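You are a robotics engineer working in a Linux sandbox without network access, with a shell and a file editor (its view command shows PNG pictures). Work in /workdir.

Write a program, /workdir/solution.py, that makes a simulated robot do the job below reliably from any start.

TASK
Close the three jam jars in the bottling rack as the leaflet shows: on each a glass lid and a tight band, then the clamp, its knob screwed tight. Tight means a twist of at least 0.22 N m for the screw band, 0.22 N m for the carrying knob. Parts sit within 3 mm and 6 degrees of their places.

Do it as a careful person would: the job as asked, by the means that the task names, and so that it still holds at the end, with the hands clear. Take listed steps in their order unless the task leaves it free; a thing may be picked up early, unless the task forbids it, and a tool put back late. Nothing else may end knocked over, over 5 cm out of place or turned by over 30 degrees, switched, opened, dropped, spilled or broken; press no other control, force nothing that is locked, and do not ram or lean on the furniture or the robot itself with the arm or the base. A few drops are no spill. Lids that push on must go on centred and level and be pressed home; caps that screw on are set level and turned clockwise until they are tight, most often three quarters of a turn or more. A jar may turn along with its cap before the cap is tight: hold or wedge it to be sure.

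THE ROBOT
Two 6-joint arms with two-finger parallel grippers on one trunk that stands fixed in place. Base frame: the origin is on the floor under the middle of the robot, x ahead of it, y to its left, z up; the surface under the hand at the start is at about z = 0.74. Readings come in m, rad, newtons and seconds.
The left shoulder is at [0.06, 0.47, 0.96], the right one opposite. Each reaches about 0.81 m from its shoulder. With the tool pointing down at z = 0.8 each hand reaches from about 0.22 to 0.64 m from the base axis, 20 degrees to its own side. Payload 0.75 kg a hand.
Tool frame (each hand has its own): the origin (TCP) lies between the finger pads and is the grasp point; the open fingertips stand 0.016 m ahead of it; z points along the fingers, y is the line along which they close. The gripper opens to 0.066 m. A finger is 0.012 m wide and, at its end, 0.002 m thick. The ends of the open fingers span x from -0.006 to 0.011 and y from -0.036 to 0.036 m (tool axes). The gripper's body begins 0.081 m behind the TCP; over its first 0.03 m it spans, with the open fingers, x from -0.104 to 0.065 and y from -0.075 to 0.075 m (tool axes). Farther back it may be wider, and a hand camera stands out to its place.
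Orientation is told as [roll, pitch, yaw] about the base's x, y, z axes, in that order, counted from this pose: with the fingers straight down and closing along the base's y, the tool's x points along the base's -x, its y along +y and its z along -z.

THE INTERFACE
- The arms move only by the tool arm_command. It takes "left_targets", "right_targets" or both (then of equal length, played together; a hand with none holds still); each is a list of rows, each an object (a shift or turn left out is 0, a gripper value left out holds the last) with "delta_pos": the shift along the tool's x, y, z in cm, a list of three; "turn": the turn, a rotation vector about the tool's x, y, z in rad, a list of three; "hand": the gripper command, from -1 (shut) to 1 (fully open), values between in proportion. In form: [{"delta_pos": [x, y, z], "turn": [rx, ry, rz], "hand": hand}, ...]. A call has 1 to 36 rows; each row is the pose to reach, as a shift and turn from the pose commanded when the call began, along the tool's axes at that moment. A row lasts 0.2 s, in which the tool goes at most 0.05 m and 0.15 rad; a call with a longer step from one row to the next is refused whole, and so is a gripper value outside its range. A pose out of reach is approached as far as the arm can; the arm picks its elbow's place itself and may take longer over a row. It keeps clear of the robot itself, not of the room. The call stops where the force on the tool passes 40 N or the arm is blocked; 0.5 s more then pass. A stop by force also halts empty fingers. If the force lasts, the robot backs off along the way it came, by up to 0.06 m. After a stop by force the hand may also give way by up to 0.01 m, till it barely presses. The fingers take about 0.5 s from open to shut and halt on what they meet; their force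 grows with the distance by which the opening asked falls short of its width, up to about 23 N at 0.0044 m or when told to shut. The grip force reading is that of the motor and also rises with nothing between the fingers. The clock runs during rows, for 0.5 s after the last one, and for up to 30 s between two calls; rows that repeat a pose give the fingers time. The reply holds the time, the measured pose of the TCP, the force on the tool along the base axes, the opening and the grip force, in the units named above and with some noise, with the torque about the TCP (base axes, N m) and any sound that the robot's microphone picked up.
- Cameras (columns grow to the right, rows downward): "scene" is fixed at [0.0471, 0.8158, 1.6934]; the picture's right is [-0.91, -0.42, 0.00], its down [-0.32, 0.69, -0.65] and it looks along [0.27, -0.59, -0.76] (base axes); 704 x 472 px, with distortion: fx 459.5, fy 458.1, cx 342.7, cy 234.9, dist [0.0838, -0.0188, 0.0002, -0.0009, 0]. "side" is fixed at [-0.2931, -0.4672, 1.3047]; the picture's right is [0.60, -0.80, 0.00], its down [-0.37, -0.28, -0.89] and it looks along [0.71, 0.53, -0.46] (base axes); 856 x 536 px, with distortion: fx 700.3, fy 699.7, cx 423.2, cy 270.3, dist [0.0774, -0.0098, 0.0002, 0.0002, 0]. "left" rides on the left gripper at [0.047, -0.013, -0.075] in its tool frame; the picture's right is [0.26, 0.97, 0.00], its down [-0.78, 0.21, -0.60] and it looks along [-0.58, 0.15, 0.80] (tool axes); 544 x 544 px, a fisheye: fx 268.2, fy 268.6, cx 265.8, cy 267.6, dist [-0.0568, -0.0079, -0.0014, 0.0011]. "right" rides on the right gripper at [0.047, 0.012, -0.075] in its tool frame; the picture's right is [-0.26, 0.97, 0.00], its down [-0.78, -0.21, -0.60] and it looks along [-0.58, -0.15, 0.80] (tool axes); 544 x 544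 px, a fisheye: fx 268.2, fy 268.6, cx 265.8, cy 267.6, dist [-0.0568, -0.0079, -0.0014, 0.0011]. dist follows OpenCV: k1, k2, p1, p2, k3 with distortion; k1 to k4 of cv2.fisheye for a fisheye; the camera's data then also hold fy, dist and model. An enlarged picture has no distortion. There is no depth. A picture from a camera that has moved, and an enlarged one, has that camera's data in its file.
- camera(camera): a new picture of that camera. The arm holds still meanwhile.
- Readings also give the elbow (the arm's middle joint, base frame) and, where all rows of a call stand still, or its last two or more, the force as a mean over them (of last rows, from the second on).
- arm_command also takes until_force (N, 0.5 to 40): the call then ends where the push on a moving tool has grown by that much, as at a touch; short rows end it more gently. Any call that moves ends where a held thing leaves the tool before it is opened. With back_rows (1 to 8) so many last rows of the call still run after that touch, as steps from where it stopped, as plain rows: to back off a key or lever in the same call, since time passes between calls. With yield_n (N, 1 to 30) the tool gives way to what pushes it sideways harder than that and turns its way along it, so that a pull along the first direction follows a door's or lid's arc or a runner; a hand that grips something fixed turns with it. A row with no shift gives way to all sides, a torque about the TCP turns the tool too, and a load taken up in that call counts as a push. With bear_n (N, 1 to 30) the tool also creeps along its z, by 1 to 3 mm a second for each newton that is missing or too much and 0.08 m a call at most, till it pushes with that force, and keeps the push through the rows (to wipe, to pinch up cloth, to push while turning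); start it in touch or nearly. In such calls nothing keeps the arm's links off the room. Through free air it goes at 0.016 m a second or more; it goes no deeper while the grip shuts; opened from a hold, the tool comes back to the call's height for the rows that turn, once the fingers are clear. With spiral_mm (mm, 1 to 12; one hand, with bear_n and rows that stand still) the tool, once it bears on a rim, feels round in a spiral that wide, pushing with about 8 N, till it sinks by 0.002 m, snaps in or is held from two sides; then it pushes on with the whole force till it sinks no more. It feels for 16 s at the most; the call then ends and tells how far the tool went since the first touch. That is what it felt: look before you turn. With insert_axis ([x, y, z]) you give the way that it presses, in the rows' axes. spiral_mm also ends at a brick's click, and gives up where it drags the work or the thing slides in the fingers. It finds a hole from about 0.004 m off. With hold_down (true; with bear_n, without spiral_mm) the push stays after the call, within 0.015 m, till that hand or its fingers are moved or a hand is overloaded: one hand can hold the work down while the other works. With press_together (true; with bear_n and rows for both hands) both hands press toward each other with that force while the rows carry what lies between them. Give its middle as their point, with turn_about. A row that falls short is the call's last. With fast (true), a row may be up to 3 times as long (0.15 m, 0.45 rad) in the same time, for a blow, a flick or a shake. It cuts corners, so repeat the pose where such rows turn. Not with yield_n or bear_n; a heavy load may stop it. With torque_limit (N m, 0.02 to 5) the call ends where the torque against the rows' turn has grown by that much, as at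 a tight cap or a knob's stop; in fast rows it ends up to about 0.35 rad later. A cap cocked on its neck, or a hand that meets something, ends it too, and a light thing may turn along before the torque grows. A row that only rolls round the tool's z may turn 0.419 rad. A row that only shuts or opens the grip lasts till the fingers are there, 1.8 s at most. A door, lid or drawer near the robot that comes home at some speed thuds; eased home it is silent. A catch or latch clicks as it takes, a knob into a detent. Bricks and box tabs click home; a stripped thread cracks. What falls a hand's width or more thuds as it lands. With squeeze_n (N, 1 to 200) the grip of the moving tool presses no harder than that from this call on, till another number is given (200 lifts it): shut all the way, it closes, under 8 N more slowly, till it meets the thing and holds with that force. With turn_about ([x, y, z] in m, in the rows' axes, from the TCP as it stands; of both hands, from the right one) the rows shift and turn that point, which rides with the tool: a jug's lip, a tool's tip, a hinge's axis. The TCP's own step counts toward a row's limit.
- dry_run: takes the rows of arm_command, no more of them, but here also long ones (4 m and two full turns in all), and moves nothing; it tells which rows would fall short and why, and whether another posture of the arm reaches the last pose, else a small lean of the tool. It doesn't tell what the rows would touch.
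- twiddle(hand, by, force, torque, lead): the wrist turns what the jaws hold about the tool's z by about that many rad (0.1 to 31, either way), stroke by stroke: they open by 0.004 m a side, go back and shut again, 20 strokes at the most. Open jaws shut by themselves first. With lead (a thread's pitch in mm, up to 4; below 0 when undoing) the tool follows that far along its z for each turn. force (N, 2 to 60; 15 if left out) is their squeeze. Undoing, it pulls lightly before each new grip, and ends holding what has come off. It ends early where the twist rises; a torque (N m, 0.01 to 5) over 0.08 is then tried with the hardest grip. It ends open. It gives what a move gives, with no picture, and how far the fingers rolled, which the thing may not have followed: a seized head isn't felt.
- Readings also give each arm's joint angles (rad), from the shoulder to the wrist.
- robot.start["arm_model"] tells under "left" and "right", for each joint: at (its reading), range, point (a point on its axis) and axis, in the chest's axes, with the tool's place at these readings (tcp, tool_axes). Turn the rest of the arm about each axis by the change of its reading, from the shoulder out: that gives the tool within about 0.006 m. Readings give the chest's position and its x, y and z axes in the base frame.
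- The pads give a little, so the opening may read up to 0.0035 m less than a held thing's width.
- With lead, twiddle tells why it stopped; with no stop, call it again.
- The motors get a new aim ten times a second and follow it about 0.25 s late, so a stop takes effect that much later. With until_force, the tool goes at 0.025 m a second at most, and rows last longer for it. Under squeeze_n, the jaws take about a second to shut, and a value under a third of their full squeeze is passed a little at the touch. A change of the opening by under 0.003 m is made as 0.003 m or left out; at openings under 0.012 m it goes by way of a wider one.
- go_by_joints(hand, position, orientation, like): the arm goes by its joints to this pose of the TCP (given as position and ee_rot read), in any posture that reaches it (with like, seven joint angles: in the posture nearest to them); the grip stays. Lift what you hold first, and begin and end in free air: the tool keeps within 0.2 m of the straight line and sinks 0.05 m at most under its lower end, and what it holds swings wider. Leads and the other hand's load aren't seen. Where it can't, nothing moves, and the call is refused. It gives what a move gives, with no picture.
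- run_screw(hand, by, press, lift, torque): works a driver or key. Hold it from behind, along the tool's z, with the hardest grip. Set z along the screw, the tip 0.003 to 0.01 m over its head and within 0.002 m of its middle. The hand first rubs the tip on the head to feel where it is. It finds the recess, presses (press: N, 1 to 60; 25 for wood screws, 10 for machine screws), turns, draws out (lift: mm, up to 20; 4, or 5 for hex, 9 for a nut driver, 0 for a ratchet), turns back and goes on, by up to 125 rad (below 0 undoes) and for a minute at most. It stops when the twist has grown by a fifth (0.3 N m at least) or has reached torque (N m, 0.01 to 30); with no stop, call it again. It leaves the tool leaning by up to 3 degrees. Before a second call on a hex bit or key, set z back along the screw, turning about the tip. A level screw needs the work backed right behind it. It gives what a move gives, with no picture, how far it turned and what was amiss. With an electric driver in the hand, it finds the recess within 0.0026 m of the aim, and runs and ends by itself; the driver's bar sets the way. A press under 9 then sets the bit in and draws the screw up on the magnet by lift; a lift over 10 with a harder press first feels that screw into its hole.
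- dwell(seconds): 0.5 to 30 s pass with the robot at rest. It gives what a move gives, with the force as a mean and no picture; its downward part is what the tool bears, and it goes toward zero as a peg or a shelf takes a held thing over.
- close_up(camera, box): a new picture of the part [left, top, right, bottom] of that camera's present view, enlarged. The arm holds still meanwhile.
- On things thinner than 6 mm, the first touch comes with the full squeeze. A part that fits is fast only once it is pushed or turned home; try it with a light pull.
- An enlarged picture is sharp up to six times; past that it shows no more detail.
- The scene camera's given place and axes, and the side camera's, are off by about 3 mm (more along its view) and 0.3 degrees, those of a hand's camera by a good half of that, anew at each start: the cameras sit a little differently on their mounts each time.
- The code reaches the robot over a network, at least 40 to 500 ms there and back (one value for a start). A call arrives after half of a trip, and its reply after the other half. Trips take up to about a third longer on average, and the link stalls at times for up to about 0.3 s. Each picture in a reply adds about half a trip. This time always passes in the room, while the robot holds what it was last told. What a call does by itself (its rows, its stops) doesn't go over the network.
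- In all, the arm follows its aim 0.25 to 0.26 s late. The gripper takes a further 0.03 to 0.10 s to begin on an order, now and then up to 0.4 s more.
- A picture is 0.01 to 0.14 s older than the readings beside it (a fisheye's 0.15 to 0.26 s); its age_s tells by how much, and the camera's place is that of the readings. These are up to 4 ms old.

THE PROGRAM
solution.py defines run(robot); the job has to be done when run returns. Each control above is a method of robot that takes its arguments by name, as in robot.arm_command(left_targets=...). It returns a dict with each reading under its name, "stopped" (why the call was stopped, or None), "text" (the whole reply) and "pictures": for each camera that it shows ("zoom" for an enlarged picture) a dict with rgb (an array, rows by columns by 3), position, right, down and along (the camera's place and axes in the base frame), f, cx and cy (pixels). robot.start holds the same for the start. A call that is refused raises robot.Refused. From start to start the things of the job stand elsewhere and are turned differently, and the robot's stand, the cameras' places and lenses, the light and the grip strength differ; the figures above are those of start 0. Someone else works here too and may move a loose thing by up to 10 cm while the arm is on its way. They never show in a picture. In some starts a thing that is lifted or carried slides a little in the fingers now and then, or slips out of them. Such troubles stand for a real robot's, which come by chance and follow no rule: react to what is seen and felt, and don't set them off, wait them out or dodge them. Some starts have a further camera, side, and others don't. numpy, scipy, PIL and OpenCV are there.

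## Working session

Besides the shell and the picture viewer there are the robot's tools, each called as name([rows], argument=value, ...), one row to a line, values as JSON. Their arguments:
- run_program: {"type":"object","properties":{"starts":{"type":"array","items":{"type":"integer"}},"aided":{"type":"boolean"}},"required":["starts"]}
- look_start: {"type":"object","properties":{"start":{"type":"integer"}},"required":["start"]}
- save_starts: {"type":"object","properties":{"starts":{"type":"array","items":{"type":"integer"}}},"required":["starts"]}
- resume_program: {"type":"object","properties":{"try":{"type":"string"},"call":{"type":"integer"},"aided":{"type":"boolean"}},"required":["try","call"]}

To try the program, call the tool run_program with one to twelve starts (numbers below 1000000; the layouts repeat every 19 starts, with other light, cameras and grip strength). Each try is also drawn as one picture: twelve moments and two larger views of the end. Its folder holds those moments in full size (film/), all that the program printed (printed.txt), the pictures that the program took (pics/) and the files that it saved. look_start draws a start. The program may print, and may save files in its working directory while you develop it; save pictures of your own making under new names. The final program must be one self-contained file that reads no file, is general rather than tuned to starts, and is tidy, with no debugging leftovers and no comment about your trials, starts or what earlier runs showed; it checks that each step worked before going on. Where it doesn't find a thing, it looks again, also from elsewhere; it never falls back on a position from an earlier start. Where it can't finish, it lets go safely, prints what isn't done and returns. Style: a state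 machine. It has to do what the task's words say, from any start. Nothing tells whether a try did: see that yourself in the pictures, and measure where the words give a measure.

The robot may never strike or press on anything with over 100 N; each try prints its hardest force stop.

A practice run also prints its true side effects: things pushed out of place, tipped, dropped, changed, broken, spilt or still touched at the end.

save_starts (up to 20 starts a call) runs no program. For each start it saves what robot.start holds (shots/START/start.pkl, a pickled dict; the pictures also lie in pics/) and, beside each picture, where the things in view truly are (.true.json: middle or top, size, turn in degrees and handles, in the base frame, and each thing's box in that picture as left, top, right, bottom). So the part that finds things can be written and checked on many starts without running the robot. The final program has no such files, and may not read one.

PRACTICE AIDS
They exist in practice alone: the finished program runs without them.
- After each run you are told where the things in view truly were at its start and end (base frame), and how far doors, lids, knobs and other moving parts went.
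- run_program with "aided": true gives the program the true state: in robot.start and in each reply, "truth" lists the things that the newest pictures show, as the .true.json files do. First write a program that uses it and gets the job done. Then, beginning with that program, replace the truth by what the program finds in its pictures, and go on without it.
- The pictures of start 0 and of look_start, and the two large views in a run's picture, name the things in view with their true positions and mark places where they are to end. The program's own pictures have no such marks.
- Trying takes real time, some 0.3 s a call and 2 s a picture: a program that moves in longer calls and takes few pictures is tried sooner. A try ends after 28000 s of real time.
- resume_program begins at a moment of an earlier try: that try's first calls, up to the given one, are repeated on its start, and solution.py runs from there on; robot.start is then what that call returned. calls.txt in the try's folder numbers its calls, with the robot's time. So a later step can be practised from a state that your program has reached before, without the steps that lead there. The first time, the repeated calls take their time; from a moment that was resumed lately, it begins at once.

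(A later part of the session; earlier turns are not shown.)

```bash
cd /workdir; cat src/c_vision.py src/d_kinematics.py src/e_arm.py
```

```text
# ---------------------------------------------------------------- pictures, and fitting shapes to them

def colour_cues(rgb):
    """How blue, red, golden, dark and mint colours are, whatever the light."""
    r, g, b = np.moveaxis(np.log(rgb + 12.0), -1, 0)
    return np.stack([0 * r, b - r, 1.5 * r - 2.4 * g + 0.9 * b, (r + g) / 2 - b, -(r + g + b) / 3, 1.4 * g - r], axis=-1)


class View:
    """A picture with its lens, its camera's pose T, and the solids that ride in front of that camera."""

    def __init__(self, picture):
        self.rgb = cv2.GaussianBlur(picture['rgb'].astype(np.float32), (0, 0), 0.6)
        u, _, vt = np.linalg.svd(np.array([picture['right'], picture['down'], picture['along']]).T)
        self.T = pose(u @ vt, picture['position'])
        self.focal = np.array([picture['f'], picture.get('fy', picture['f'])])
        self.centre = np.array([picture['cx'], picture['cy']])
        self.dist = picture.get('dist', np.zeros(5))
        self.fisheye = picture.get('model') == 'fisheye'
        self.riders = []

    def project(self, points):
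        X = (np.asarray(points) - self.T[:3, 3]) @ self.T[:3, :3]
        k = self.dist
        if self.fisheye:
            r = np.maximum(np.hypot(X[..., 0], X[..., 1]), 1e-9)
            angle = np.minimum(np.arctan2(r, X[..., 2]), 1.6)
            a2 = angle * angle
            flat = X[..., :2] * (angle * (1 + a2 * (k[0] + a2 * (k[1] + a2 * (k[2] + a2 * k[3])))) / r)[..., None]
        else:
            flat = np.clip(X[..., :2] / np.maximum(X[..., 2:], 1e-3), -1.4, 1.4)
            x, y = flat[..., 0], flat[..., 1]
            r2 = x * x + y * y
            skew = np.stack([2 * k[2] * x * y + k[3] * (r2 + 2 * x * x), 2 * k[3] * x * y + k[2] * (r2 + 2 * y * y)], -1)
            flat = flat * (1 + r2 * (k[0] + r2 * (k[1] + r2 * k[4])))[..., None] + skew
        return flat * self.focal + self.centre

    def shows(self, pixels, border=5):
        height, width = self.rgb.shape[:2]
        inside = ((pixels > border) & (pixels < [width - 1 - border, height - 1 - border])).all(axis=-1)
        if self.fisheye:
            inside &= np.linalg.norm(pixels - self.centre, axis=-1) < 1.02 * self.focal[0] - border
        return inside

    def sees(self, points, things=(), margin=1.0 * MM):
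        """Which points lie in the picture and behind neither the hand nor one of the things."""
        seen = self.shows(self.project(points))
        pieces = [(self.T @ T, solid) for T, solid in self.riders] + [p for thing in things for p in thing.pieces()]
        for T, solid in pieces:
            back = inv(T)
            seen[seen] = ~solid.hides(apply(back, points[seen]), apply(back, self.T[:3, 3]), margin)
        return seen

    def sample(self, pixels, image=None):
        pixels = pixels.astype(np.float32)
        image = self.rgb if image is None else image
        return cv2.remap(image, pixels[..., 0], pixels[..., 1], cv2.INTER_LINEAR, borderMode=cv2.BORDER_REPLICATE)


class Trace:
    """The edges that some things should show in a view, and the steps in colour found across each."""
    STEP = 0.5

    def __init__(self, view, things, others, reach):
        self.view = view
        rows = []
        for thing in things:
            edges = thing.shape.visible_edges(apply(inv(thing.T), view.T[:3, 3]))
            edges[:, :9] = (edges[:, :9].reshape(-1, 3) @ thing.T[:3, :3].T).reshape(-1, 9)
            edges[:, :3] += thing.T[:3, 3]
            cover = [other for other in (*things, *others) if other is not thing and other.shape is not BOARD]
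            rows.append(edges[view.sees(edges[:, :3], cover)])
        rows = np.vstack(rows)
        self.points = rows[:, :3]
        self.pixels = view.project(self.points)
        along = unit(view.project(self.points + rows[:, 3:6] * 1e-4) - self.pixels)
        normal = along[:, ::-1] * [1, -1]
        inward = view.project(self.points + rows[:, 6:9] * 1e-4) - self.pixels
        self.normal = normal * np.where((normal * inward).sum(axis=1) < 0, -1, 1)[:, None]
        self.offsets = np.arange(-np.ceil(reach), np.ceil(reach) + 0.1, self.STEP)
        self.strength = self.places = np.zeros((len(rows), len(self.offsets)))
        if len(rows):
            self.measure(along, rows[:, 9].astype(int))

    def measure(self, along, colours):
        steps = np.arange(-5, len(self.offsets) + 5) * self.STEP + self.offsets[0]
        spots = self.pixels[:, None] + self.normal[:, None] * steps[:, None]
        lanes = [self.view.sample(spots + along[:, None] * side) for side in (-1, 0, 1)]
        profile = sum(lanes) / 3
        level = profile.mean(axis=2, keepdims=True)
        shade = (level + 12) / (level.mean(axis=1, keepdims=True) + 12)
        toned = (profile + 12) / np.where(colours[:, None, None] == BLUE, np.sqrt(shade), 1)
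        slope = np.linalg.norm(toned[:, 5:-3] - toned[:, 3:-5], axis=2)
        sideways = np.linalg.norm(lanes[2] - lanes[0], axis=2)[:, 5:-5] / 2
        before, here, after = slope[:, :-2], slope[:, 1:-1], slope[:, 2:]
        peak = (here > before) & (here >= after)
        bend = np.maximum(2 * here - before - after, 1e-6)
        self.places = self.offsets + self.STEP * np.where(peak, (after - before) / (2 * bend), 0)
        floor = 2.0 + 0.035 * profile[:, 5:-5].mean(axis=2)
        cue = np.take_along_axis(colour_cues(profile), colours[:, None, None], axis=2)[..., 0]
        fitting = np.where(colours[:, None] == ANY, 0.7, np.clip((cue[:, 8:-2] - cue[:, 2:-8]) / 0.08, 0.1, 1))
        self.strength = peak * fitting * here ** 2 / (here ** 2 + floor ** 2 + (2 * sideways) ** 2)
        self.strength *= np.sqrt(here / (cv2.dilate(here, np.ones((1, 13))) + 1e-6))

    def lever(self, centre, basis):
        """Pixels that each edge moves along its normal per unit of each twist (about centre) in the basis."""
        moves = basis[:, None, :3] + np.cross(basis[:, None, 3:], self.points - centre)
        return (((self.view.project(self.points + moves * 0.01) - self.pixels) * self.normal).sum(axis=2) * 100).T

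    def match(self, expected, width):
        """Where each edge is found near its expected offset, and how surely."""
        odds = self.strength ** 2 * np.exp(-0.5 * ((self.places - expected[:, None]) / width) ** 2)
        total = odds.sum(axis=1)
        return (odds * self.places).sum(axis=1) / np.maximum(total, 1e-9), total / (total + 0.15)

    def support(self, width=0.9):
        return (self.strength * np.exp(-0.5 * (self.places / width) ** 2)).max(axis=1)


def freedom(shift, turn, R=np.eye(3)):
    """Twists, one standard deviation each, along and about the axes R; those of size 0 are left out."""
    sizes = np.r_[np.broadcast_to(shift, 3), np.broadcast_to(turn, 3)]
    return (np.kron(np.eye(2), R.T) * sizes[:, None])[sizes > 0]


def motion(twist, centre):
    return shifted(turned(np.eye(4), rot(twist[3:]), centre), twist[:3])


class Fit:
    """Moves things as one, within the freedom given, till their edges lie on those in the views.

    move: the motion found; quality: the share of the edges that is met; count: the edges in sight;
    information: how well each twist of the basis is known.
    """
    EDGE_NOISE = 1.5

    def __init__(self, views, things, basis, centre, others=(), widths=(3.0, 1.8, 1.0), start=None):
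        self.x = np.zeros(len(basis)) if start is None else start
        self.information = np.eye(len(basis))
        for width in (*widths, None):
            twist = self.x @ basis
            self.move = motion(twist, centre)
            moved = [thing.moved(self.move) for thing in things]
            self.traces = [Trace(view, moved, others, 2.5 * (width or 1) + 1) for view in views]
            if width:
                self.settle([trace.lever(centre + twist[:3], basis) for trace in self.traces], width)
        support = np.concatenate([trace.support() for trace in self.traces])
        self.count = len(support)
        self.quality = support.sum() / (self.count + 5)
        self.merit = self.quality - 0.004 * self.x @ self.x

    def settle(self, levers, width):
        step = np.zeros(len(self.x))
        for narrow in (1, 1, 0.8, 0.7):
            self.information, pull = np.eye(len(step)), -self.x
            for trace, lever in zip(self.traces, levers):
                found, weight = trace.match(lever @ step, width * narrow)
                weighted = lever.T * weight / (self.EDGE_NOISE * max(width, 1)) ** 2
                self.information, pull = self.information + weighted @ lever, pull + weighted @ found
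            step = np.linalg.solve(self.information, pull)
        self.x = self.x + step


def search(views, things, basis, centre, others=(), tries=4):
    """The best of several fits, begun at the most promising of many poses spread over the freedom."""
    spreads = [np.linalg.norm(Trace(view, things, others, 1).lever(centre, basis), axis=1) for view in views]
    spread = np.percentile(np.concatenate(spreads + [[1.0]]), 80)
    blur = max(1.0, spread / 4)
    samples = np.random.default_rng(0).normal(size=(2500, len(basis)))
    samples[0] = 0
    score, count = np.zeros(len(samples)), 5
    for view in views:
        trace = Trace(view, things, others, min(3 * spread + 2, 70))
        if len(trace.points):
            bell = np.exp(-0.5 * ((trace.offsets[:, None] - trace.offsets) / blur) ** 2)
            table = np.cbrt(trace.strength ** 3 @ bell ** 3)
            index = np.rint((trace.lever(centre, basis) @ samples.T - trace.offsets[0]) / trace.STEP).astype(int)
            score += np.take_along_axis(np.minimum(table, 1), np.clip(index, 0, len(bell) - 1), axis=1).sum(axis=0)
            count += len(table)
    score = score / count - 0.004 * (samples ** 2).sum(axis=1)
    widths = tuple(w for w in (9.0, 5.0, 3.0) if w < 2.2 * blur) + (1.8, 1.0)
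    fits = []
    for _ in range(tries):
        best = samples[np.argmax(score)]
        score[np.linalg.norm(samples - best, axis=1) < 1] = -np.inf
        fits.append(Fit(views, things, basis, centre, others, widths, best))
    return max(fits, key=lambda fit: fit.merit)


# ---------------------------------------------------------------- the arm's kinematics

class Chain:
    """Waist, shoulder, elbow, forearm roll, wrist pitch and wrist roll of one arm."""

    def __init__(self, start, side):
        model = start['arm_model'][side]
        points = np.array(model['point'])
        self.shoulder = points[1] @ np.array(start['chest axes']) + start['chest position']
        upper = points[3] - points[1]
        self.upper, self.fore = np.linalg.norm(upper), np.linalg.norm(points[5] - points[3])
        self.hand = np.linalg.norm(model['tcp'] - points[5])
        self.crook = np.arctan2(upper @ np.cross(model['axis'][1], UP), upper[2]) - model['at'][1]
        self.limits = np.delete(model['range'], 2, axis=0)

    def frames(self, q):
        """The tool's pose, and each joint's axis and a point on it."""
        waist = rot_z(q[0])
        elbow = self.shoulder + waist @ rot_y(q[1] + self.crook)[:, 2] * self.upper
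        forearm = waist @ rot_y(q[1] + q[2]) @ rot_z(q[3])
        wrist = elbow + forearm[:, 2] * self.fore
        R = forearm @ rot_y(q[4]) @ rot_z(q[5])
        axes = np.array([UP, waist[:, 1], waist[:, 1], forearm[:, 2], forearm[:, 1], R[:, 2]])
        points = np.array([self.shoulder, self.shoulder, elbow, wrist, wrist, wrist])
        return pose(R, wrist + R[:, 2] * self.hand), axes, points

    def pose(self, q):
        return self.frames(q)[0]

    def jacobian(self, q):
        T, axes, points = self.frames(q)
        return np.vstack([np.cross(axes, T[:3, 3] - points).T, axes.T])

    def wrist(self, T):
        return T[..., :3, 3] - T[..., :3, 2] * self.hand - self.shoulder

    def joints(self, T):
        """The joint angles for one pose or many; out of reach, those of the stretched arm."""
        x, y, z = np.moveaxis(self.wrist(T), -1, 0)
        cosine = (x * x + y * y + z * z - self.upper ** 2 - self.fore ** 2) / (2 * self.upper * self.fore)
        waist, bend = np.arctan2(y, x), np.arccos(np.clip(cosine, -1, 1))
        rise = np.arctan2(np.hypot(x, y), z) - np.arctan2(self.fore * np.sin(bend), self.upper + self.fore * np.cos(bend))
        forearm = Rotation.from_euler('ZY', np.stack([waist, rise + bend], axis=-1)).as_matrix()
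        W = np.swapaxes(forearm, -1, -2) @ T[..., :3, :3]
        return np.stack([waist, rise - self.crook, bend + self.crook, np.arctan2(W[..., 1, 2], W[..., 0, 2]),
                         np.arccos(np.clip(W[..., 2, 2], -1, 1)), np.arctan2(W[..., 2, 1], -W[..., 2, 0])], axis=-1)

    def slack(self, q):
        """About how far, in rad, joint angles are from their limits, the stretched arm and the straight wrist."""
        room = np.minimum(q - self.limits[:, 0], self.limits[:, 1] - q) * [1, 2, 1, 1, 1, 0.4]
        return np.min([(room - [0.2, 0.06, 0.2, 0.85, 0.1, 0.1]).min(axis=-1),
                       q[..., 2] - self.crook - 0.28, q[..., 4] - 0.2], axis=0)

    def within_reach(self, T):
        """The pose, leant about the fingertips where the arm would otherwise have to stretch."""
        for _ in range(30):
            wrist = self.wrist(T)
            if np.linalg.norm(wrist) < 0.993 * (self.upper + self.fore):
                break
            T = turned(T, rot(unit(np.cross(T[:3, 2], wrist)) * 0.008), apply(T, UP * FINGER_TIP))
        return T


# ---------------------------------------------------------------- driving an arm

class Arm:
    """One arm's motors. Poses here are as the motors read them.

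    Friction makes each joint rest behind its command, by a lag that depends on the way it last went;
    the lags are learnt while moving and added to the commands.
    """
    USUAL_LAGS = np.array([[2, 48, 17, 2, 3, 2], [-2, 1, -1, -2, -4, -2]]) * 0.001

    def __init__(self, robot, side):
        self.robot, self.side = robot, side
        self.chain = Chain(robot.start, side)
        self.lags = self.USUAL_LAGS.copy()
        self.in_doubt = True
        self.read(robot.start)
        self.command = self.reading

    def read(self, reply):
        value = {key.removeprefix(self.side + '_'): entry for key, entry in reply.items()}
        self.reading = pose(Rotation.from_euler('xyz', value['ee_rot']).as_matrix() @ TOOL_DOWN, value['position'])
        self.q = self.chain.joints(self.reading)
        self.opening = value['gripper_width']
        self.force, self.moment = np.array(value['contact_force']), np.array(value['moment'])
        self.stopped = reply.get('stopped')
        if self.stopped:
            self.command = self.reading
        if 'out of reach' in reply.get('text', ''):
            self.stopped = 'out of reach'
        self.in_doubt |= bool(self.stopped) or np.linalg.norm(self.force) > 37.5

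    def jump(self, T):
        """Goes to a pose by the joints, after which the commanded pose is known exactly."""
        angles = Rotation.from_matrix(T[:3, :3] @ TOOL_DOWN).as_euler('xyz')
        reply = self.robot.go_by_joints(hand=self.side, position=T[:3, 3].tolist(), orientation=angles.tolist(),
                                        like=np.insert(self.chain.joints(T) * self.chain.senses, 2, 0).tolist())
        self.command, self.in_doubt = T, False
        self.read(reply)
        self.robot.note('cmd', h=self.side, T=self.command)  # dev

    def send(self, commands, opening=None, **options):
        grip = {} if opening is None else {'hand': float(np.clip(2 * opening / FULL_OPENING - 1, -1, 1))}
        for first in range(0, len(commands), 36):
            batch = commands[first:first + 36]
            steps = [inv(self.command) @ T for T in batch]
            rows = [{'delta_pos': (S[:3, 3] * 100).tolist(), 'turn': rotvec(S[:3, :3]).tolist(), **grip} for S in steps]
            reply = self.robot.arm_command(**{self.side + '_targets': rows}, **options)
            self.command = batch[-1]
            self.read(reply)
            self.robot.note('cmd', h=self.side, T=self.command)  # dev
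            if self.stopped:
                break

    def follow(self, path, learn=0.3, **options):
        """Moves through a list of joint angles; returns whether it got to the end without a stop."""
        if self.in_doubt:
            self.jump(self.chain.pose(self.q - self.lags.mean(axis=0)))
            note('   resync', '#%d' % self.robot.n)  # dev
        q, commands = self.q, [self.command]
        lag = q - self.chain.joints(self.command)
        way = np.zeros(6)
        for goal in path:
            pull = np.clip(np.abs(goal - q) / 0.002, 0, 1)
            way += (np.sign(goal - q) - way) * pull
            lag += (np.where(goal > q, self.lags[1], self.lags[0]) - lag) * pull
            for stage in ([q, goal] if goal is path[0] else [goal]):
                commands += line(commands[-1], self.chain.pose(stage - lag), 48 * MM, 0.145)
            q = goal
        self.send(commands[1:], **options)
        if not self.stopped:
            self.lags[(way > 0).astype(int), range(6)] += learn * np.abs(way) * np.clip(self.q - q, -0.02, 0.02)
            self.lags = self.USUAL_LAGS + np.clip(self.lags - self.USUAL_LAGS, -0.03, 0.03)
        return not self.stopped

    def trim(self, T, point, tolerance, tries=5):
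        """Corrects the pose till a point of the tool is within the tolerance, sparing the sticky shoulder."""
        weights = np.r_[[1] * 3, [0.04] * 3]
        for _ in range(tries):
            arm = self.reading[:3, :3] @ point
            error = gap(self.reading @ pose(p=point), T @ pose(p=point)) * weights
            if np.linalg.norm(error) < tolerance:
                break
            J = self.chain.jacobian(self.q)
            J[:3] += np.cross(J[3:].T, arm).T
            for used in ([1, 0, 1, 1, 1, 1], [1] * 6):
                A = J * weights[:, None] * used
                step = np.linalg.lstsq(A, error, rcond=1e-4)[0]
                if np.linalg.norm(A @ step - error) < 0.6 * tolerance:
                    break
            self.follow([self.q + step], learn=0.3)
```

```bash
cd /workdir; cat src/f_calibration.py src/g_hand.py src/h_finding.py
```

```text
# ---------------------------------------------------------------- where the hands truly are

class Calibration:
    """A Kalman filter over the errors of both arms and over the places of board and rack.

    Every hand picture that shows the board or the rack corrects it. The state is in standard deviations.
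    """
    ARM = {'left': slice(0, 30), 'right': slice(30, 60)}
    PLACE = {BOARD: slice(60, 63), RACK: slice(63, 66)}
    PLACE_FREEDOM = freedom([5 * MM, 5 * MM, 0], [0, 0, 0.7 * DEG])
    JOINT_ERROR, BASE_ERROR = 0.04, 5 * MM
    MOUNT_FREEDOM = freedom(2 * MM, 0.005)

    def __init__(self):
        self.marks = {}
        self.x, self.P = np.zeros(66), np.eye(66)
        self.last = {}

    def effects(self, chain, q, load):
        """The tool's twist per unit of: joint offsets, base offsets, sag, and what only holds nearby."""
        T, axes, points = chain.frames(q)
        J = chain.jacobian(q)
        weights = [(8, points[1:3].mean(axis=0)), (7.5, points[2:4].mean(axis=0)),
                   (7, apply(T, [-0.015, 0, -0.11])), (load, T[:3, 3])]
        torques = [sum(w * np.cross(UP, at - points[j]) @ axes[j] for w, at in weights[np.clip(j - 1, 0, 2):])
                   for j in range(6)]
        base = np.eye(6)
        base[:3, 3:] = np.cross(np.eye(3), T[:3, 3] - chain.shoulder).T
        return np.hstack([J * self.JOINT_ERROR, base @ freedom(self.BASE_ERROR, 0.01), J * torques * [0, 0.005, 0.01, 0.03, 0.03, 0.1],
                          freedom(0.5 * MM, 0.002)])

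    def tool(self, arm, reading, load=0):
        """The true pose of the tool that reads so."""
        return nudged(reading, self.effects(arm.chain, arm.chain.joints(reading), load) @ self.x[self.ARM[arm.side]][:24])

    def reading(self, arm, tool, load=0):
        """The reading at which the tool truly has this pose."""
        reading = tool
        for _ in range(4):
            reading = nudged(reading, gap(self.tool(arm, reading, load), tool))
        return reading

    def rough_joints(self, arm, tools):
        """About the joint readings for many poses at once."""
        x = self.x[self.ARM[arm.side]]
        return arm.chain.joints(shifted(tools, -x[6:9] * self.BASE_ERROR)) - x[:6] * self.JOINT_ERROR

    def mount(self, side, nominal):
        return nudged(nominal, self.x[self.ARM[side]][24:] @ self.MOUNT_FREEDOM)

    def loosen(self, shape, share):
        """Allows for the board or the rack having been pushed."""
        self.P[self.PLACE[shape], self.PLACE[shape]] += np.eye(3) * share ** 2

    def forget_nearby(self, arm):
        way = np.linalg.norm(arm.q - self.last.get(arm.side, arm.q))
        self.last[arm.side] = arm.q
        keep = np.ones(len(self.x))
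        keep[self.ARM[arm.side]][18:24] = 0.9 * np.exp(-way / 0.5)
        self.x, self.P = self.x * keep, self.P * np.outer(keep, keep) + np.diag(1 - keep ** 2)

    def register(self, hand, view, mounted, others):
        """Learns from a hand picture and gives it its true pose; returns the landmarks that were met."""
        self.forget_nearby(hand.arm)
        met = []
        for shape in (RACK, BOARD):
            rack = self.marks[RACK]
            groups = {RACK: [rack] + [thing.moved(rack.T) for thing in mounted], BOARD: [self.marks[BOARD]]}
            cover = others + groups[RACK] * (shape is BOARD)
            tool, view.T, centre = hand.tool, hand.eye, self.marks[shape].T[:3, 3]
            G = np.zeros((6, len(self.x)))
            G[:, self.PLACE[shape]] = self.PLACE_FREEDOM.T
            G[:, self.ARM[hand.side]] = -np.hstack([
                carried(self.effects(hand.chain, hand.arm.q, hand.load), centre - tool[:3, 3]),
                carried(np.kron(np.eye(2), tool[:3, :3]) @ self.MOUNT_FREEDOM, centre - view.T[:3, 3])])
            root = np.linalg.cholesky(G @ self.P @ G.T + freedom(0.3 * MM, 0.002) ** 2)
            fit = search([view], groups[shape], root.T, centre, cover, tries=2)
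            view.debug = getattr(view, 'debug', '') + ' %s n%d q%.2f x%.0f' % (shape.name, fit.count, fit.quality, fit.x @ fit.x)  # dev
            if fit.count > 25 and fit.quality > shape.enough:
                self.update(np.linalg.solve(root, G), fit)
                met.append(shape)
        view.T = hand.eye
        return met

    def update(self, sensitivity, fit):
        gain = self.P @ sensitivity.T
        self.x += gain @ fit.x
        self.P -= gain @ (np.eye(6) - np.linalg.inv(fit.information)) @ gain.T
        for shape, place in self.PLACE.items():
            self.marks[shape].T = nudged(self.marks[shape].T, self.x[place] @ self.PLACE_FREEDOM)
            self.x[place] = 0


def carried(twists, offset):
    """The same motions (columns), told about a point that lies an offset away."""
    return np.vstack([twists[:3] + np.cross(twists[3:].T, offset).T, twists[3:]])


# ---------------------------------------------------------------- a hand, in true coordinates

class Setback(Exception):
    """A step did not work out."""


class Hand:
    """An arm with its gripper and camera. held is the thing in the fingers, with its pose in the tool frame."""

    def __init__(self, robot, side, calibration):
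        self.robot, self.side, self.calibration = robot, side, calibration
        self.arm = Arm(robot, side)
        self.chain = self.arm.chain
        self.first_view = View(robot.start['pictures'][side])
        self.nominal_mount = inv(self.arm.reading) @ self.first_view.T
        self.held, self.parked = None, False

    @property
    def load(self):
        return 2.0 if self.held and self.held.shape is JAR else 0.0

    @property
    def tool(self):
        return self.calibration.tool(self.arm, self.arm.reading, self.load)

    @property
    def eye(self):
        return self.tool @ self.calibration.mount(self.side, self.nominal_mount)

    def reading_for(self, T):
        return self.chain.within_reach(self.calibration.reading(self.arm, T, self.load))

    def slack(self, tools):
        return self.chain.slack(self.calibration.rough_joints(self.arm, tools))

    def riders(self):
        back = inv(self.eye) @ self.tool
        return [(back @ T, solid) for T, solid in hand_solids(self.arm.opening)]

    def look(self, mounted, others):
        view = View(self.robot.camera(camera=self.side)['pictures'][self.side])
        self.arm.reading = view.T @ inv(self.nominal_mount)
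        self.arm.q = self.chain.joints(self.arm.reading)
        view.riders = self.riders()
        before = self.tool  # dev
        view.met = self.calibration.register(self, view, mounted, others + ([self.held.moved(self.tool)] if self.held else []))
        note(' look #%d' % self.robot.n, gap(before, self.tool), view.debug)  # dev
        self.robot.note('view', T=view.T, tool=self.tool, side=self.side, w=self.arm.opening, tag=self.robot.n, held=self.held and (self.held.shape.name, self.held.T))  # dev
        return view

    def joint_line(self, start, goal, step):
        return [self.chain.joints(self.chain.within_reach(T)) for T in line(start, goal, step, 0.12)]

    def move(self, T, step=30 * MM, **options):
        """Goes straight to a pose; returns whether it got there without a stop."""
        return self.arm.follow(self.joint_line(self.arm.reading, self.reading_for(T), step), **options)

    def settle(self, T, point, tolerance=0.8 * MM):
        self.arm.trim(self.reading_for(T), point, tolerance)
        note('  settle', apply(self.tool, point) - apply(T, point), '#%d' % self.robot.n)  # dev

    def grip(self, opening):
        self.arm.send([self.arm.command], opening)

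    def aloft(self, T, floor):
        """The pose raised till fingers, camera and load are above a height."""
        corners = [solid.corners for solid in CAMERA_AND_WRIST] + [box([0], [-0.04, 0.04], [FINGER_TIP])]
        corners += [apply(self.held.T, solid.corners) for solid in self.held.shape.solids] if self.held else []
        return raised(T, max(floor - apply(T, np.vstack(corners))[:, 2].min(), 0))

    def travel(self, T, floor, opening=None):
        """Goes up over a height, across by the joints, and down to a pose."""
        for _ in range(4):
            start, end = (self.reading_for(self.aloft(at, floor)) for at in (self.tool, T))
            a, b = self.chain.joints(start), self.chain.joints(end)
            path = self.joint_line(self.arm.reading, start, 25 * MM)
            for q in np.linspace(a, b, int(np.abs(b - a).max() / 0.06) + 2)[1:]:
                tool = self.calibration.tool(self.arm, self.chain.pose(q), self.load)
                path.append(self.chain.joints(self.reading_for(self.aloft(tool, floor))))
            path += self.joint_line(end, self.reading_for(T), 20 * MM)
            if self.arm.follow(path + path[-1:], learn=0, opening=opening):
                self.parked = False
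                return
        raise Setback(f'the {self.side} arm is held up')

    def park(self, floor):
        if not self.parked:
            self.move(self.aloft(self.tool, floor + 0.05), learn=0)
            place = self.chain.shoulder * [1, 1.1, 1] + [0.22, 0, 0.04]
            self.arm.jump(pose(rot_z(heading(place - self.chain.shoulder)) @ TOOL_DOWN, place))
            self.parked = True


# ---------------------------------------------------------------- finding things on the table

ON_SIDE = rot_y(90 * DEG) @ rot_z(30 * DEG)
CELL = 2 * MM
TABLE_GRID = np.stack(np.meshgrid(np.arange(0.16, 0.86, CELL), np.arange(-0.56, 0.56, CELL), [TABLE_Z],
                                  indexing='ij'), axis=-1)[:, :, 0]


def beyond(board, points):
    """How far points lie outside the board, along its length and along its width."""
    return np.abs(apply(inv(board.T), points)[..., :2]) - BOARD_HALF * MM


def clarity(eye, points):
    """How well, from 0 to 1, a hand's camera shows points of the table: near and from above is best."""
    rays = eye[:3, 3] - points
    distance = np.linalg.norm(rays, axis=-1)
    return (np.minimum(0.32 / distance, 1) * rays[..., 2] / distance) ** 2


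def ring_mean(image, radii):
    steps = np.arange(-radii[1] // 2, radii[1] // 2 + 1) * CELL / MM
    distance = np.hypot(*np.meshgrid(steps, steps))
    kernel = ((distance >= radii[0]) & (distance <= radii[1])).astype(np.float32)
    return cv2.filter2D(image.astype(np.float32), -1, kernel / kernel.sum())


def likely_spots(shape, views, board, known, count):
    """Places where the views show the shape's colours, best first, as (point, strength)."""
    points = TABLE_GRID + UP * shape.level
    if board:
        points[..., 2] += BOARD.height * np.clip(1.3 - beyond(board, points).max(axis=-1) / 0.02, 0, 1)
    total, weight = np.zeros(points.shape[:2]), 0.5
    coarse = points[1::3, 1::3]
    for view in views:
        seen = view.sees(coarse.reshape(-1, 3), known).reshape(coarse.shape[:2])
        seen = cv2.resize(seen.astype(np.float32), total.shape[::-1]) > 0.99
        cues = colour_cues(view.sample(view.project(points))) * seen[..., None]
        score, usable = 1.0, seen
        for colour, more, less, usual in shape.contrasts:
            shares = [ring_mean(seen, ring) for ring in (more, less)]
            means = [ring_mean(cues[..., colour], ring) / (share + 1e-3) for ring, share in zip((more, less), shares)]
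            score = np.minimum(score, np.tanh((means[0] - means[1]) / usual))
            usable = usable & (shares[0] > 0.8) & (shares[1] > 0.4)
        worth = usable * (2 * clarity(view.T, points) if view.fisheye else 1)
        total, weight = total + worth * score, weight + worth
    total /= weight
    if board:
        total[(beyond(board, points) > [0.08, 0.2]).any(axis=-1)] = -1
    spots = []
    for _ in range(count):
        best = np.unravel_index(np.argmax(total), total.shape)
        spots.append((points[best], total[best]))
        total[np.linalg.norm(points - points[best], axis=-1) < 0.03] = -1
    return [(point, strength) for point, strength in spots if strength > 0.1]


def grounded(shape, R, spot, ground):
    """The pose, turned by R, in which a shape touches the ground under a spot."""
    lowest = min((solid.corners @ R[2]).min() for solid in shape.solids)
    return pose(R, [*(spot - R[:, 2] * shape.level)[:2], ground - lowest])


def resting_poses(shape, spot, board):
    """The ways in which a shape may rest at a spot: flat, tilted on the board's edge, or on its side."""
    outside = beyond(board, spot)
    grounds = [TABLE_Z + BOARD.height] * int(outside.max() < 0.008) + [TABLE_Z] * int(outside.max() > 0.005)
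    spins = [rot_z(a) for a in np.arange(0, shape.period or 0.1, 30 * DEG)]
    spin = 10 * DEG if shape.period else 0
    shift = 2 * MM + shape.height / 20
    for ground, S in itertools.product(grounds, spins):
        yield grounded(shape, S, spot, ground), freedom([shift, shift, 0.5 * MM], [0, 0, spin])
    for axis in np.flatnonzero((outside > -0.008) & (outside.max() < 0.025 + shape.level)):
        outward = board.T[:3, axis] * np.sign(board.T[:3, axis] @ (spot - board.T[:3, 3]))
        for angle, S in itertools.product((15, 33, 50), spins):
            R = rot(np.cross(UP, outward) * angle * DEG) @ S
            yield grounded(shape, R, spot, TABLE_Z), freedom([shift, shift, 1.5 * MM], [6 * DEG, 6 * DEG, spin])
    for ground, angle in itertools.product(grounds * shape.topples, np.arange(12) * 30 * DEG):
        R = rot_z(angle) @ ON_SIDE
        yield grounded(shape, R, spot, ground), freedom([shift, shift, 1.5 * MM], [4 * DEG, 4 * DEG, 10 * DEG])


def identify(shape, spot, views, board, known):
    """The shape in the pose that best explains the views at a spot, and how well it does."""
    around = spot + polygon(0.025, 0, 8)
    clearness = [view.sees(around, known).mean() ** 2 / np.linalg.norm(view.T[:3, 3] - spot) for view in views]
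    chosen = [views[i] for i in np.argsort(clearness)[::-1][:3] if clearness[i] > 0.4 * max(clearness)]
    best, merit = None, 0
    for T, basis in resting_poses(shape, spot, board) if chosen else ():
        thing = Thing(shape, T)
        fit = search(chosen, [thing], basis, thing.middle, known, tries=1)
        if fit.merit - 0.02 * (tilt(T) > 0.1) > merit:
            best, merit = thing.moved(fit.move), fit.merit - 0.02 * (tilt(T) > 0.1)
    return best, merit


def find_parts(shape, wanted, views, board, known):
    """Up to so many things of a shape that the views show, besides the known ones."""
    found = []
    for spot, strength in likely_spots(shape, views, board, known, 14):
        others = known + [thing for thing, _ in found]
        sure = sum(merit > 1.25 * shape.enough for _, merit in found)
        if sure < wanted and all(np.linalg.norm(other.middle - spot) > 0.035 for other in others):
            thing, merit = identify(shape, spot, views, board, others)
            note('  cand', shape.name, spot, '%.2f %.2f' % (strength, merit), thing)  # dev
            if merit > shape.enough and all(np.linalg.norm(other.middle - thing.middle) > 0.03 for other in others):
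                found.append((thing, merit))
    return [thing for thing, _ in sorted(found, key=lambda pair: -pair[1])[:wanted]]


def find_rack(views):
    """The board and the rack on it, as fixed cameras show them, or None."""
    for spot, _ in likely_spots(RACK, views, None, [], 1):
        guesses = [Thing(RACK, pose(rot_z(yaw), [*spot[:2], TABLE_Z + BOARD.height])) for yaw in SPINS[:16:2]]
        fits = [search(views, [guess], freedom([0.012, 0.012, 0], [0, 0, 7 * DEG]), spot) for guess in guesses]
        guess, fit = max(zip(guesses, fits), key=lambda pair: pair[1].merit)
        board = Thing(BOARD, pose(rot_z(90 * DEG), [*spot[:2], TABLE_Z]))
        under = search(views, [board], freedom([0.04, 0.04, 0], [0, 0, 4 * DEG]), spot, [guess], tries=12)
        note('rack', fit.quality, 'board', under.quality)  # dev
        if fit.quality > RACK.enough and under.quality > BOARD.enough:
            return board.moved(under.move), guess.moved(fit.move)
    return None
```

```bash
cd /workdir; cat src/i_planning.py
```

```text
# ---------------------------------------------------------------- choosing poses for the hands

CHANGE_COST = 1.2


class Terrain:
    """Height maps of the things on the table, grown sideways by several margins."""
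    CORNER, SIZE = np.array([0.0, -0.65]), (1300, 950)
    PLATFORM_FRONT, PLATFORM_TOP = 0.195, 0.85
    MARGINS, COSTS = (2, 5, 9, 15), (np.inf, 1.0, 0.4, 0.15)
    FINGER_POINTS = np.vstack([FINGER.surface(6 * MM), [p for p in FINGER.surface(2.5 * MM) if p[2] > 0]])
    BODY_POINTS = np.vstack([solid.surface(9 * MM) for solid in HAND_BODY + CAMERA_AND_WRIST])

    def __init__(self, things):
        heights = np.full(self.SIZE, TABLE_Z, np.float32)
        heights[:, :round(self.PLATFORM_FRONT / MM)] = self.PLATFORM_TOP
        pieces = [apply(T, solid.corners) for thing in things for T, solid in thing.pieces()]
        for corners in sorted(pieces, key=lambda corners: corners[:, 2].max()):
            cv2.fillConvexPoly(heights, cv2.convexHull(self.cells(corners)), corners[:, 2].max())
        self.top = float(heights.max())
        self.maps = np.stack([cv2.dilate(heights, cv2.getStructuringElement(cv2.MORPH_ELLIPSE, (2 * margin + 1,) * 2))
                              for margin in self.MARGINS], axis=-1)

    def cells(self, points):
        return np.clip((points[..., :2] - self.CORNER) / MM, 0, np.subtract(self.SIZE[::-1], 1)).astype(np.int32)

    def heights(self, points):
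        cells = self.cells(points)
        return self.maps[cells[..., 1], cells[..., 0]]

    def costs(self, hand, tools, opening):
        """How awkward each pose is for a hand: infinite where it is out of reach or would touch something."""
        slack = hand.slack(tools)
        costs = np.where(slack > 0, 0.6 * np.exp(-np.abs(slack) / 0.12), np.inf)
        finger = self.FINGER_POINTS + [0, opening / 2, 0]
        points = np.vstack([finger, finger * [1, -1, 1], self.BODY_POINTS])
        headroom = 1.5 * MM + 0.07 * (FINGER_TIP - points[:, 2])
        for index in zip(*np.nonzero(slack > 0)):
            placed = apply(tools[index], points) - headroom[:, None] * UP
            placed = placed[placed[:, 2] < self.top]
            costs[index] += max(itertools.compress(self.COSTS, (self.heights(placed) > placed[:, 2:]).any(axis=0)), default=0)
        return costs


def holding_costs(hand, terrain, shape, tools, opening):
    """How awkward it is to take or leave a shape with the tool at each pose, coming from above."""
    above = shifted(tools, UP * (shape.entry + 10 * MM))
    costs = terrain.costs(hand, tools, opening) + 0.8 * np.arccos(-tools[..., 2, 2].clip(-1, 1)) ** 2 + 6 * tools[..., 2, 1] ** 2
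    return np.where(hand.slack(above) > -0.05, costs, np.inf)


class Place:
    """A pose for a shape, with the cost of every grasp on it there for each hand."""

    def __init__(self, shape, T, terrain, turns=(0,), falls_to=None, is_seat=False):
        self.shape, self.T, self.terrain, self.turns = shape, T, terrain, turns
        self.falls_to, self.is_seat = falls_to, is_seat
        self.tables = {}

    def costs(self, hand, grip, lean):
        """By spin, the least over the turns about its own axis with which the shape may lie here."""
        if (hand, grip, lean) not in self.tables:
            costs, tools = np.full(len(SPINS), np.inf), self.T @ grip.tools(lean, SPINS)
            downward = grip.allowed & (tools[:, 2, 2] < -0.25) & (np.abs(tools[:, 2, 1]) < 0.45)
            if downward.any():
                costs[downward] = holding_costs(hand, self.terrain, self.shape, tools[downward], grip.opening)
            self.tables[hand, grip, lean] = np.resize(costs.reshape(len(self.turns), -1).min(axis=0), len(SPINS))
        return self.tables[hand, grip, lean]

    def best_turn(self, hand, opening):
        """The cost and pose of the easiest way to lay down here what the hand holds."""
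        poses = self.T @ spun(SPINS[list(self.turns)])
        costs = holding_costs(hand, self.terrain, self.shape, poses @ inv(hand.held.T), opening)
        return costs.min(), poses[np.argmin(costs)]


class Transfer:
    """The easiest way for one of the hands to take a shape from one place to another."""

    def __init__(self, hands, source, target):
        self.cost, self.target = np.inf, target
        for hand, grip in itertools.product(hands, source.shape.grips):
            for lean in grip.leans:
                costs = source.costs(hand, grip, lean) + grip.cost
                if costs.min() < self.cost:
                    costs = costs + target.costs(hand, grip, lean)
                    if costs.min() < self.cost:
                        self.cost, self.hand, self.grip = costs.min(), hand, grip
                        self.grasp = grip.tools(lean, [SPINS[np.argmin(costs)]])[0]
                        self.text = '%s h%.0f lean%.0f' % (hand.side, grip.height / MM, lean / DEG)  # dev


def free_spots(board, terrain, count):
    """Points of flat and empty ground on the board or before it, well spread and midway between the arms first."""
    spots = []
    for offset in itertools.product(np.arange(-0.255, 0.1, 0.025), np.arange(-0.25, 0.26, 0.025)):
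        spot = board.T[:3, 3] + [*offset, 0]
        heights = [terrain.heights(spot + polygon(radius, 0, 16))[:, -1] for radius in (0, 0.025, 0.045, 0.065)]
        if np.ptp(heights[:2]) < MM and np.max(heights) < TABLE_Z + BOARD.height + MM:
            spots.append(np.r_[spot[:2], heights[0][0]])
    chosen = []
    for spot in sorted(spots, key=lambda spot: abs(spot[1]) + abs(spot[0] - 0.31)):
        if all(np.linalg.norm(spot - other) > 0.09 for other in chosen):
            chosen.append(spot)
    return chosen[:count]


def way_stations(shape, board, terrain):
    """Places where a shape can be left to be grasped anew: those where it ends upright, and those on its side."""
    upright, lying = [], []
    for spot in free_spots(board, terrain, 4):
        level = Place(shape, pose(p=spot), terrain, range(len(SPINS)))
        upright.append(level)
        for R in spun(SPINS[::6])[:, :3, :3]:
            if shape.topples:
                lying.append(Place(shape, grounded(shape, R @ ON_SIDE, spot, spot[2]), terrain, shape.turns))
            elif shape is not CLAMP:
                T = grounded(shape, R @ rot_y(22 * DEG), spot, spot[2])
                upright.append(Place(shape, T, terrain, level.turns, falls_to=level))
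    return upright, lying


def routes(hands, source, goal, board, changes):
    """Yields the cost and the first transfer of routes to the goal with so many changes of grasp."""
    if changes == 0:
        direct = Transfer(hands, source, goal)
        yield direct.cost, direct
        return
    upright, lying = way_stations(source.shape, board, source.terrain)
    onward = {station: Transfer(hands, station.falls_to or station, goal).cost + 0.8 * bool(station.falls_to)
              for station in upright}
    for station in upright if changes == 1 else lying:
        first = Transfer(hands, source, station)
        if first.cost < np.inf:
            rest = onward[station] if changes == 1 else min(Transfer(hands, station, then).cost + onward[then]
                                                            for then in upright)
            yield first.cost + changes * CHANGE_COST + rest, first


class Stroke:
    """The best lean and range of headings, from start down to end, for turning an upright thing clockwise."""
    STEP, LONGEST = 3 * DEG, 45

    def __init__(self, hands, thing, terrain):
        self.worth, self.grip = 0, thing.shape.grips[0]
        self.opening = self.grip.width + 8 * MM
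        for hand, lean in itertools.product(hands, np.arange(0, 53, 4) * DEG):
            spins = heading(hand.chain.shoulder - thing.middle) + np.arange(-50, 51) * self.STEP
            costs = terrain.costs(hand, pose(p=thing.T[:3, 3]) @ self.grip.tools(lean, spins), self.opening)
            for first in np.flatnonzero(costs < np.inf):
                worst = np.maximum.accumulate(costs[first:first + self.LONGEST])
                steps = np.arange(len(worst))
                worth = steps / (steps + 25) * np.exp(-0.8 * worst - 0.8 * lean ** 2) * (steps > 3)
                if worth.max() > self.worth:
                    self.worth, self.hand, self.lean = worth.max(), hand, lean
                    self.end, self.start = spins[first], spins[first + np.argmax(worth)]

    def tool(self, foot, spin):
        return pose(p=foot) @ self.grip.tools(self.lean, [spin])[0]


class Lookout:
    """Poses from which a hand can look at the table, and how clearly each shows every patch of it."""

    def __init__(self, hand, board):
        self.hand = hand
        patches = TABLE_GRID[::12, ::12].reshape(-1, 3) + UP * 0.03
        self.patches = patches[(beyond(board, patches) < [0.04, 0.11]).all(axis=1)]
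        poses = []
        for offset in itertools.product(np.linspace(-0.2, 0.07, 4), np.linspace(-0.3, 0.3, 7), (0.22, 0.29)):
            point = board.T[:3, 3] + offset
            outward = rot_z(heading(point - hand.chain.shoulder))
            poses += [pose(outward @ rot_y(-lean * DEG) @ rot_z(roll * DEG) @ TOOL_DOWN, point)
                      for lean in (-15, 5, 25) for roll in range(-120, 121, 40)]
        self.poses = np.array(poses)[hand.slack(np.array(poses)) > 0.2]
        self.joints = hand.chain.joints(self.poses)
        self.shown = np.array([self.shows(T) for T in self.poses])

    def shows(self, T):
        view = self.hand.first_view
        view.T, view.riders = T @ self.hand.nominal_mount, view.riders or self.hand.riders()
        return view.sees(self.patches, margin=8 * MM) * view.shows(view.project(self.patches), 35) * clarity(view.T, self.patches)

    def interest(self, centre, radius):
        return np.exp(-(np.linalg.norm((self.patches - centre)[:, :2], axis=1) / radius) ** 4)

    def next_pose(self, interest):
        """The pose, not used before, that shows most of what is of interest; that interest is then lessened."""
        way = np.linalg.norm(self.joints - self.hand.arm.q, axis=1)
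        best = np.argmax(self.shown @ interest * (1 - 0.04 * way) * np.minimum(way / 0.7, 1))
        interest *= 1 - 0.8 * self.shown[best]
        self.shown[best] *= 0.5
        return self.poses[best]
```

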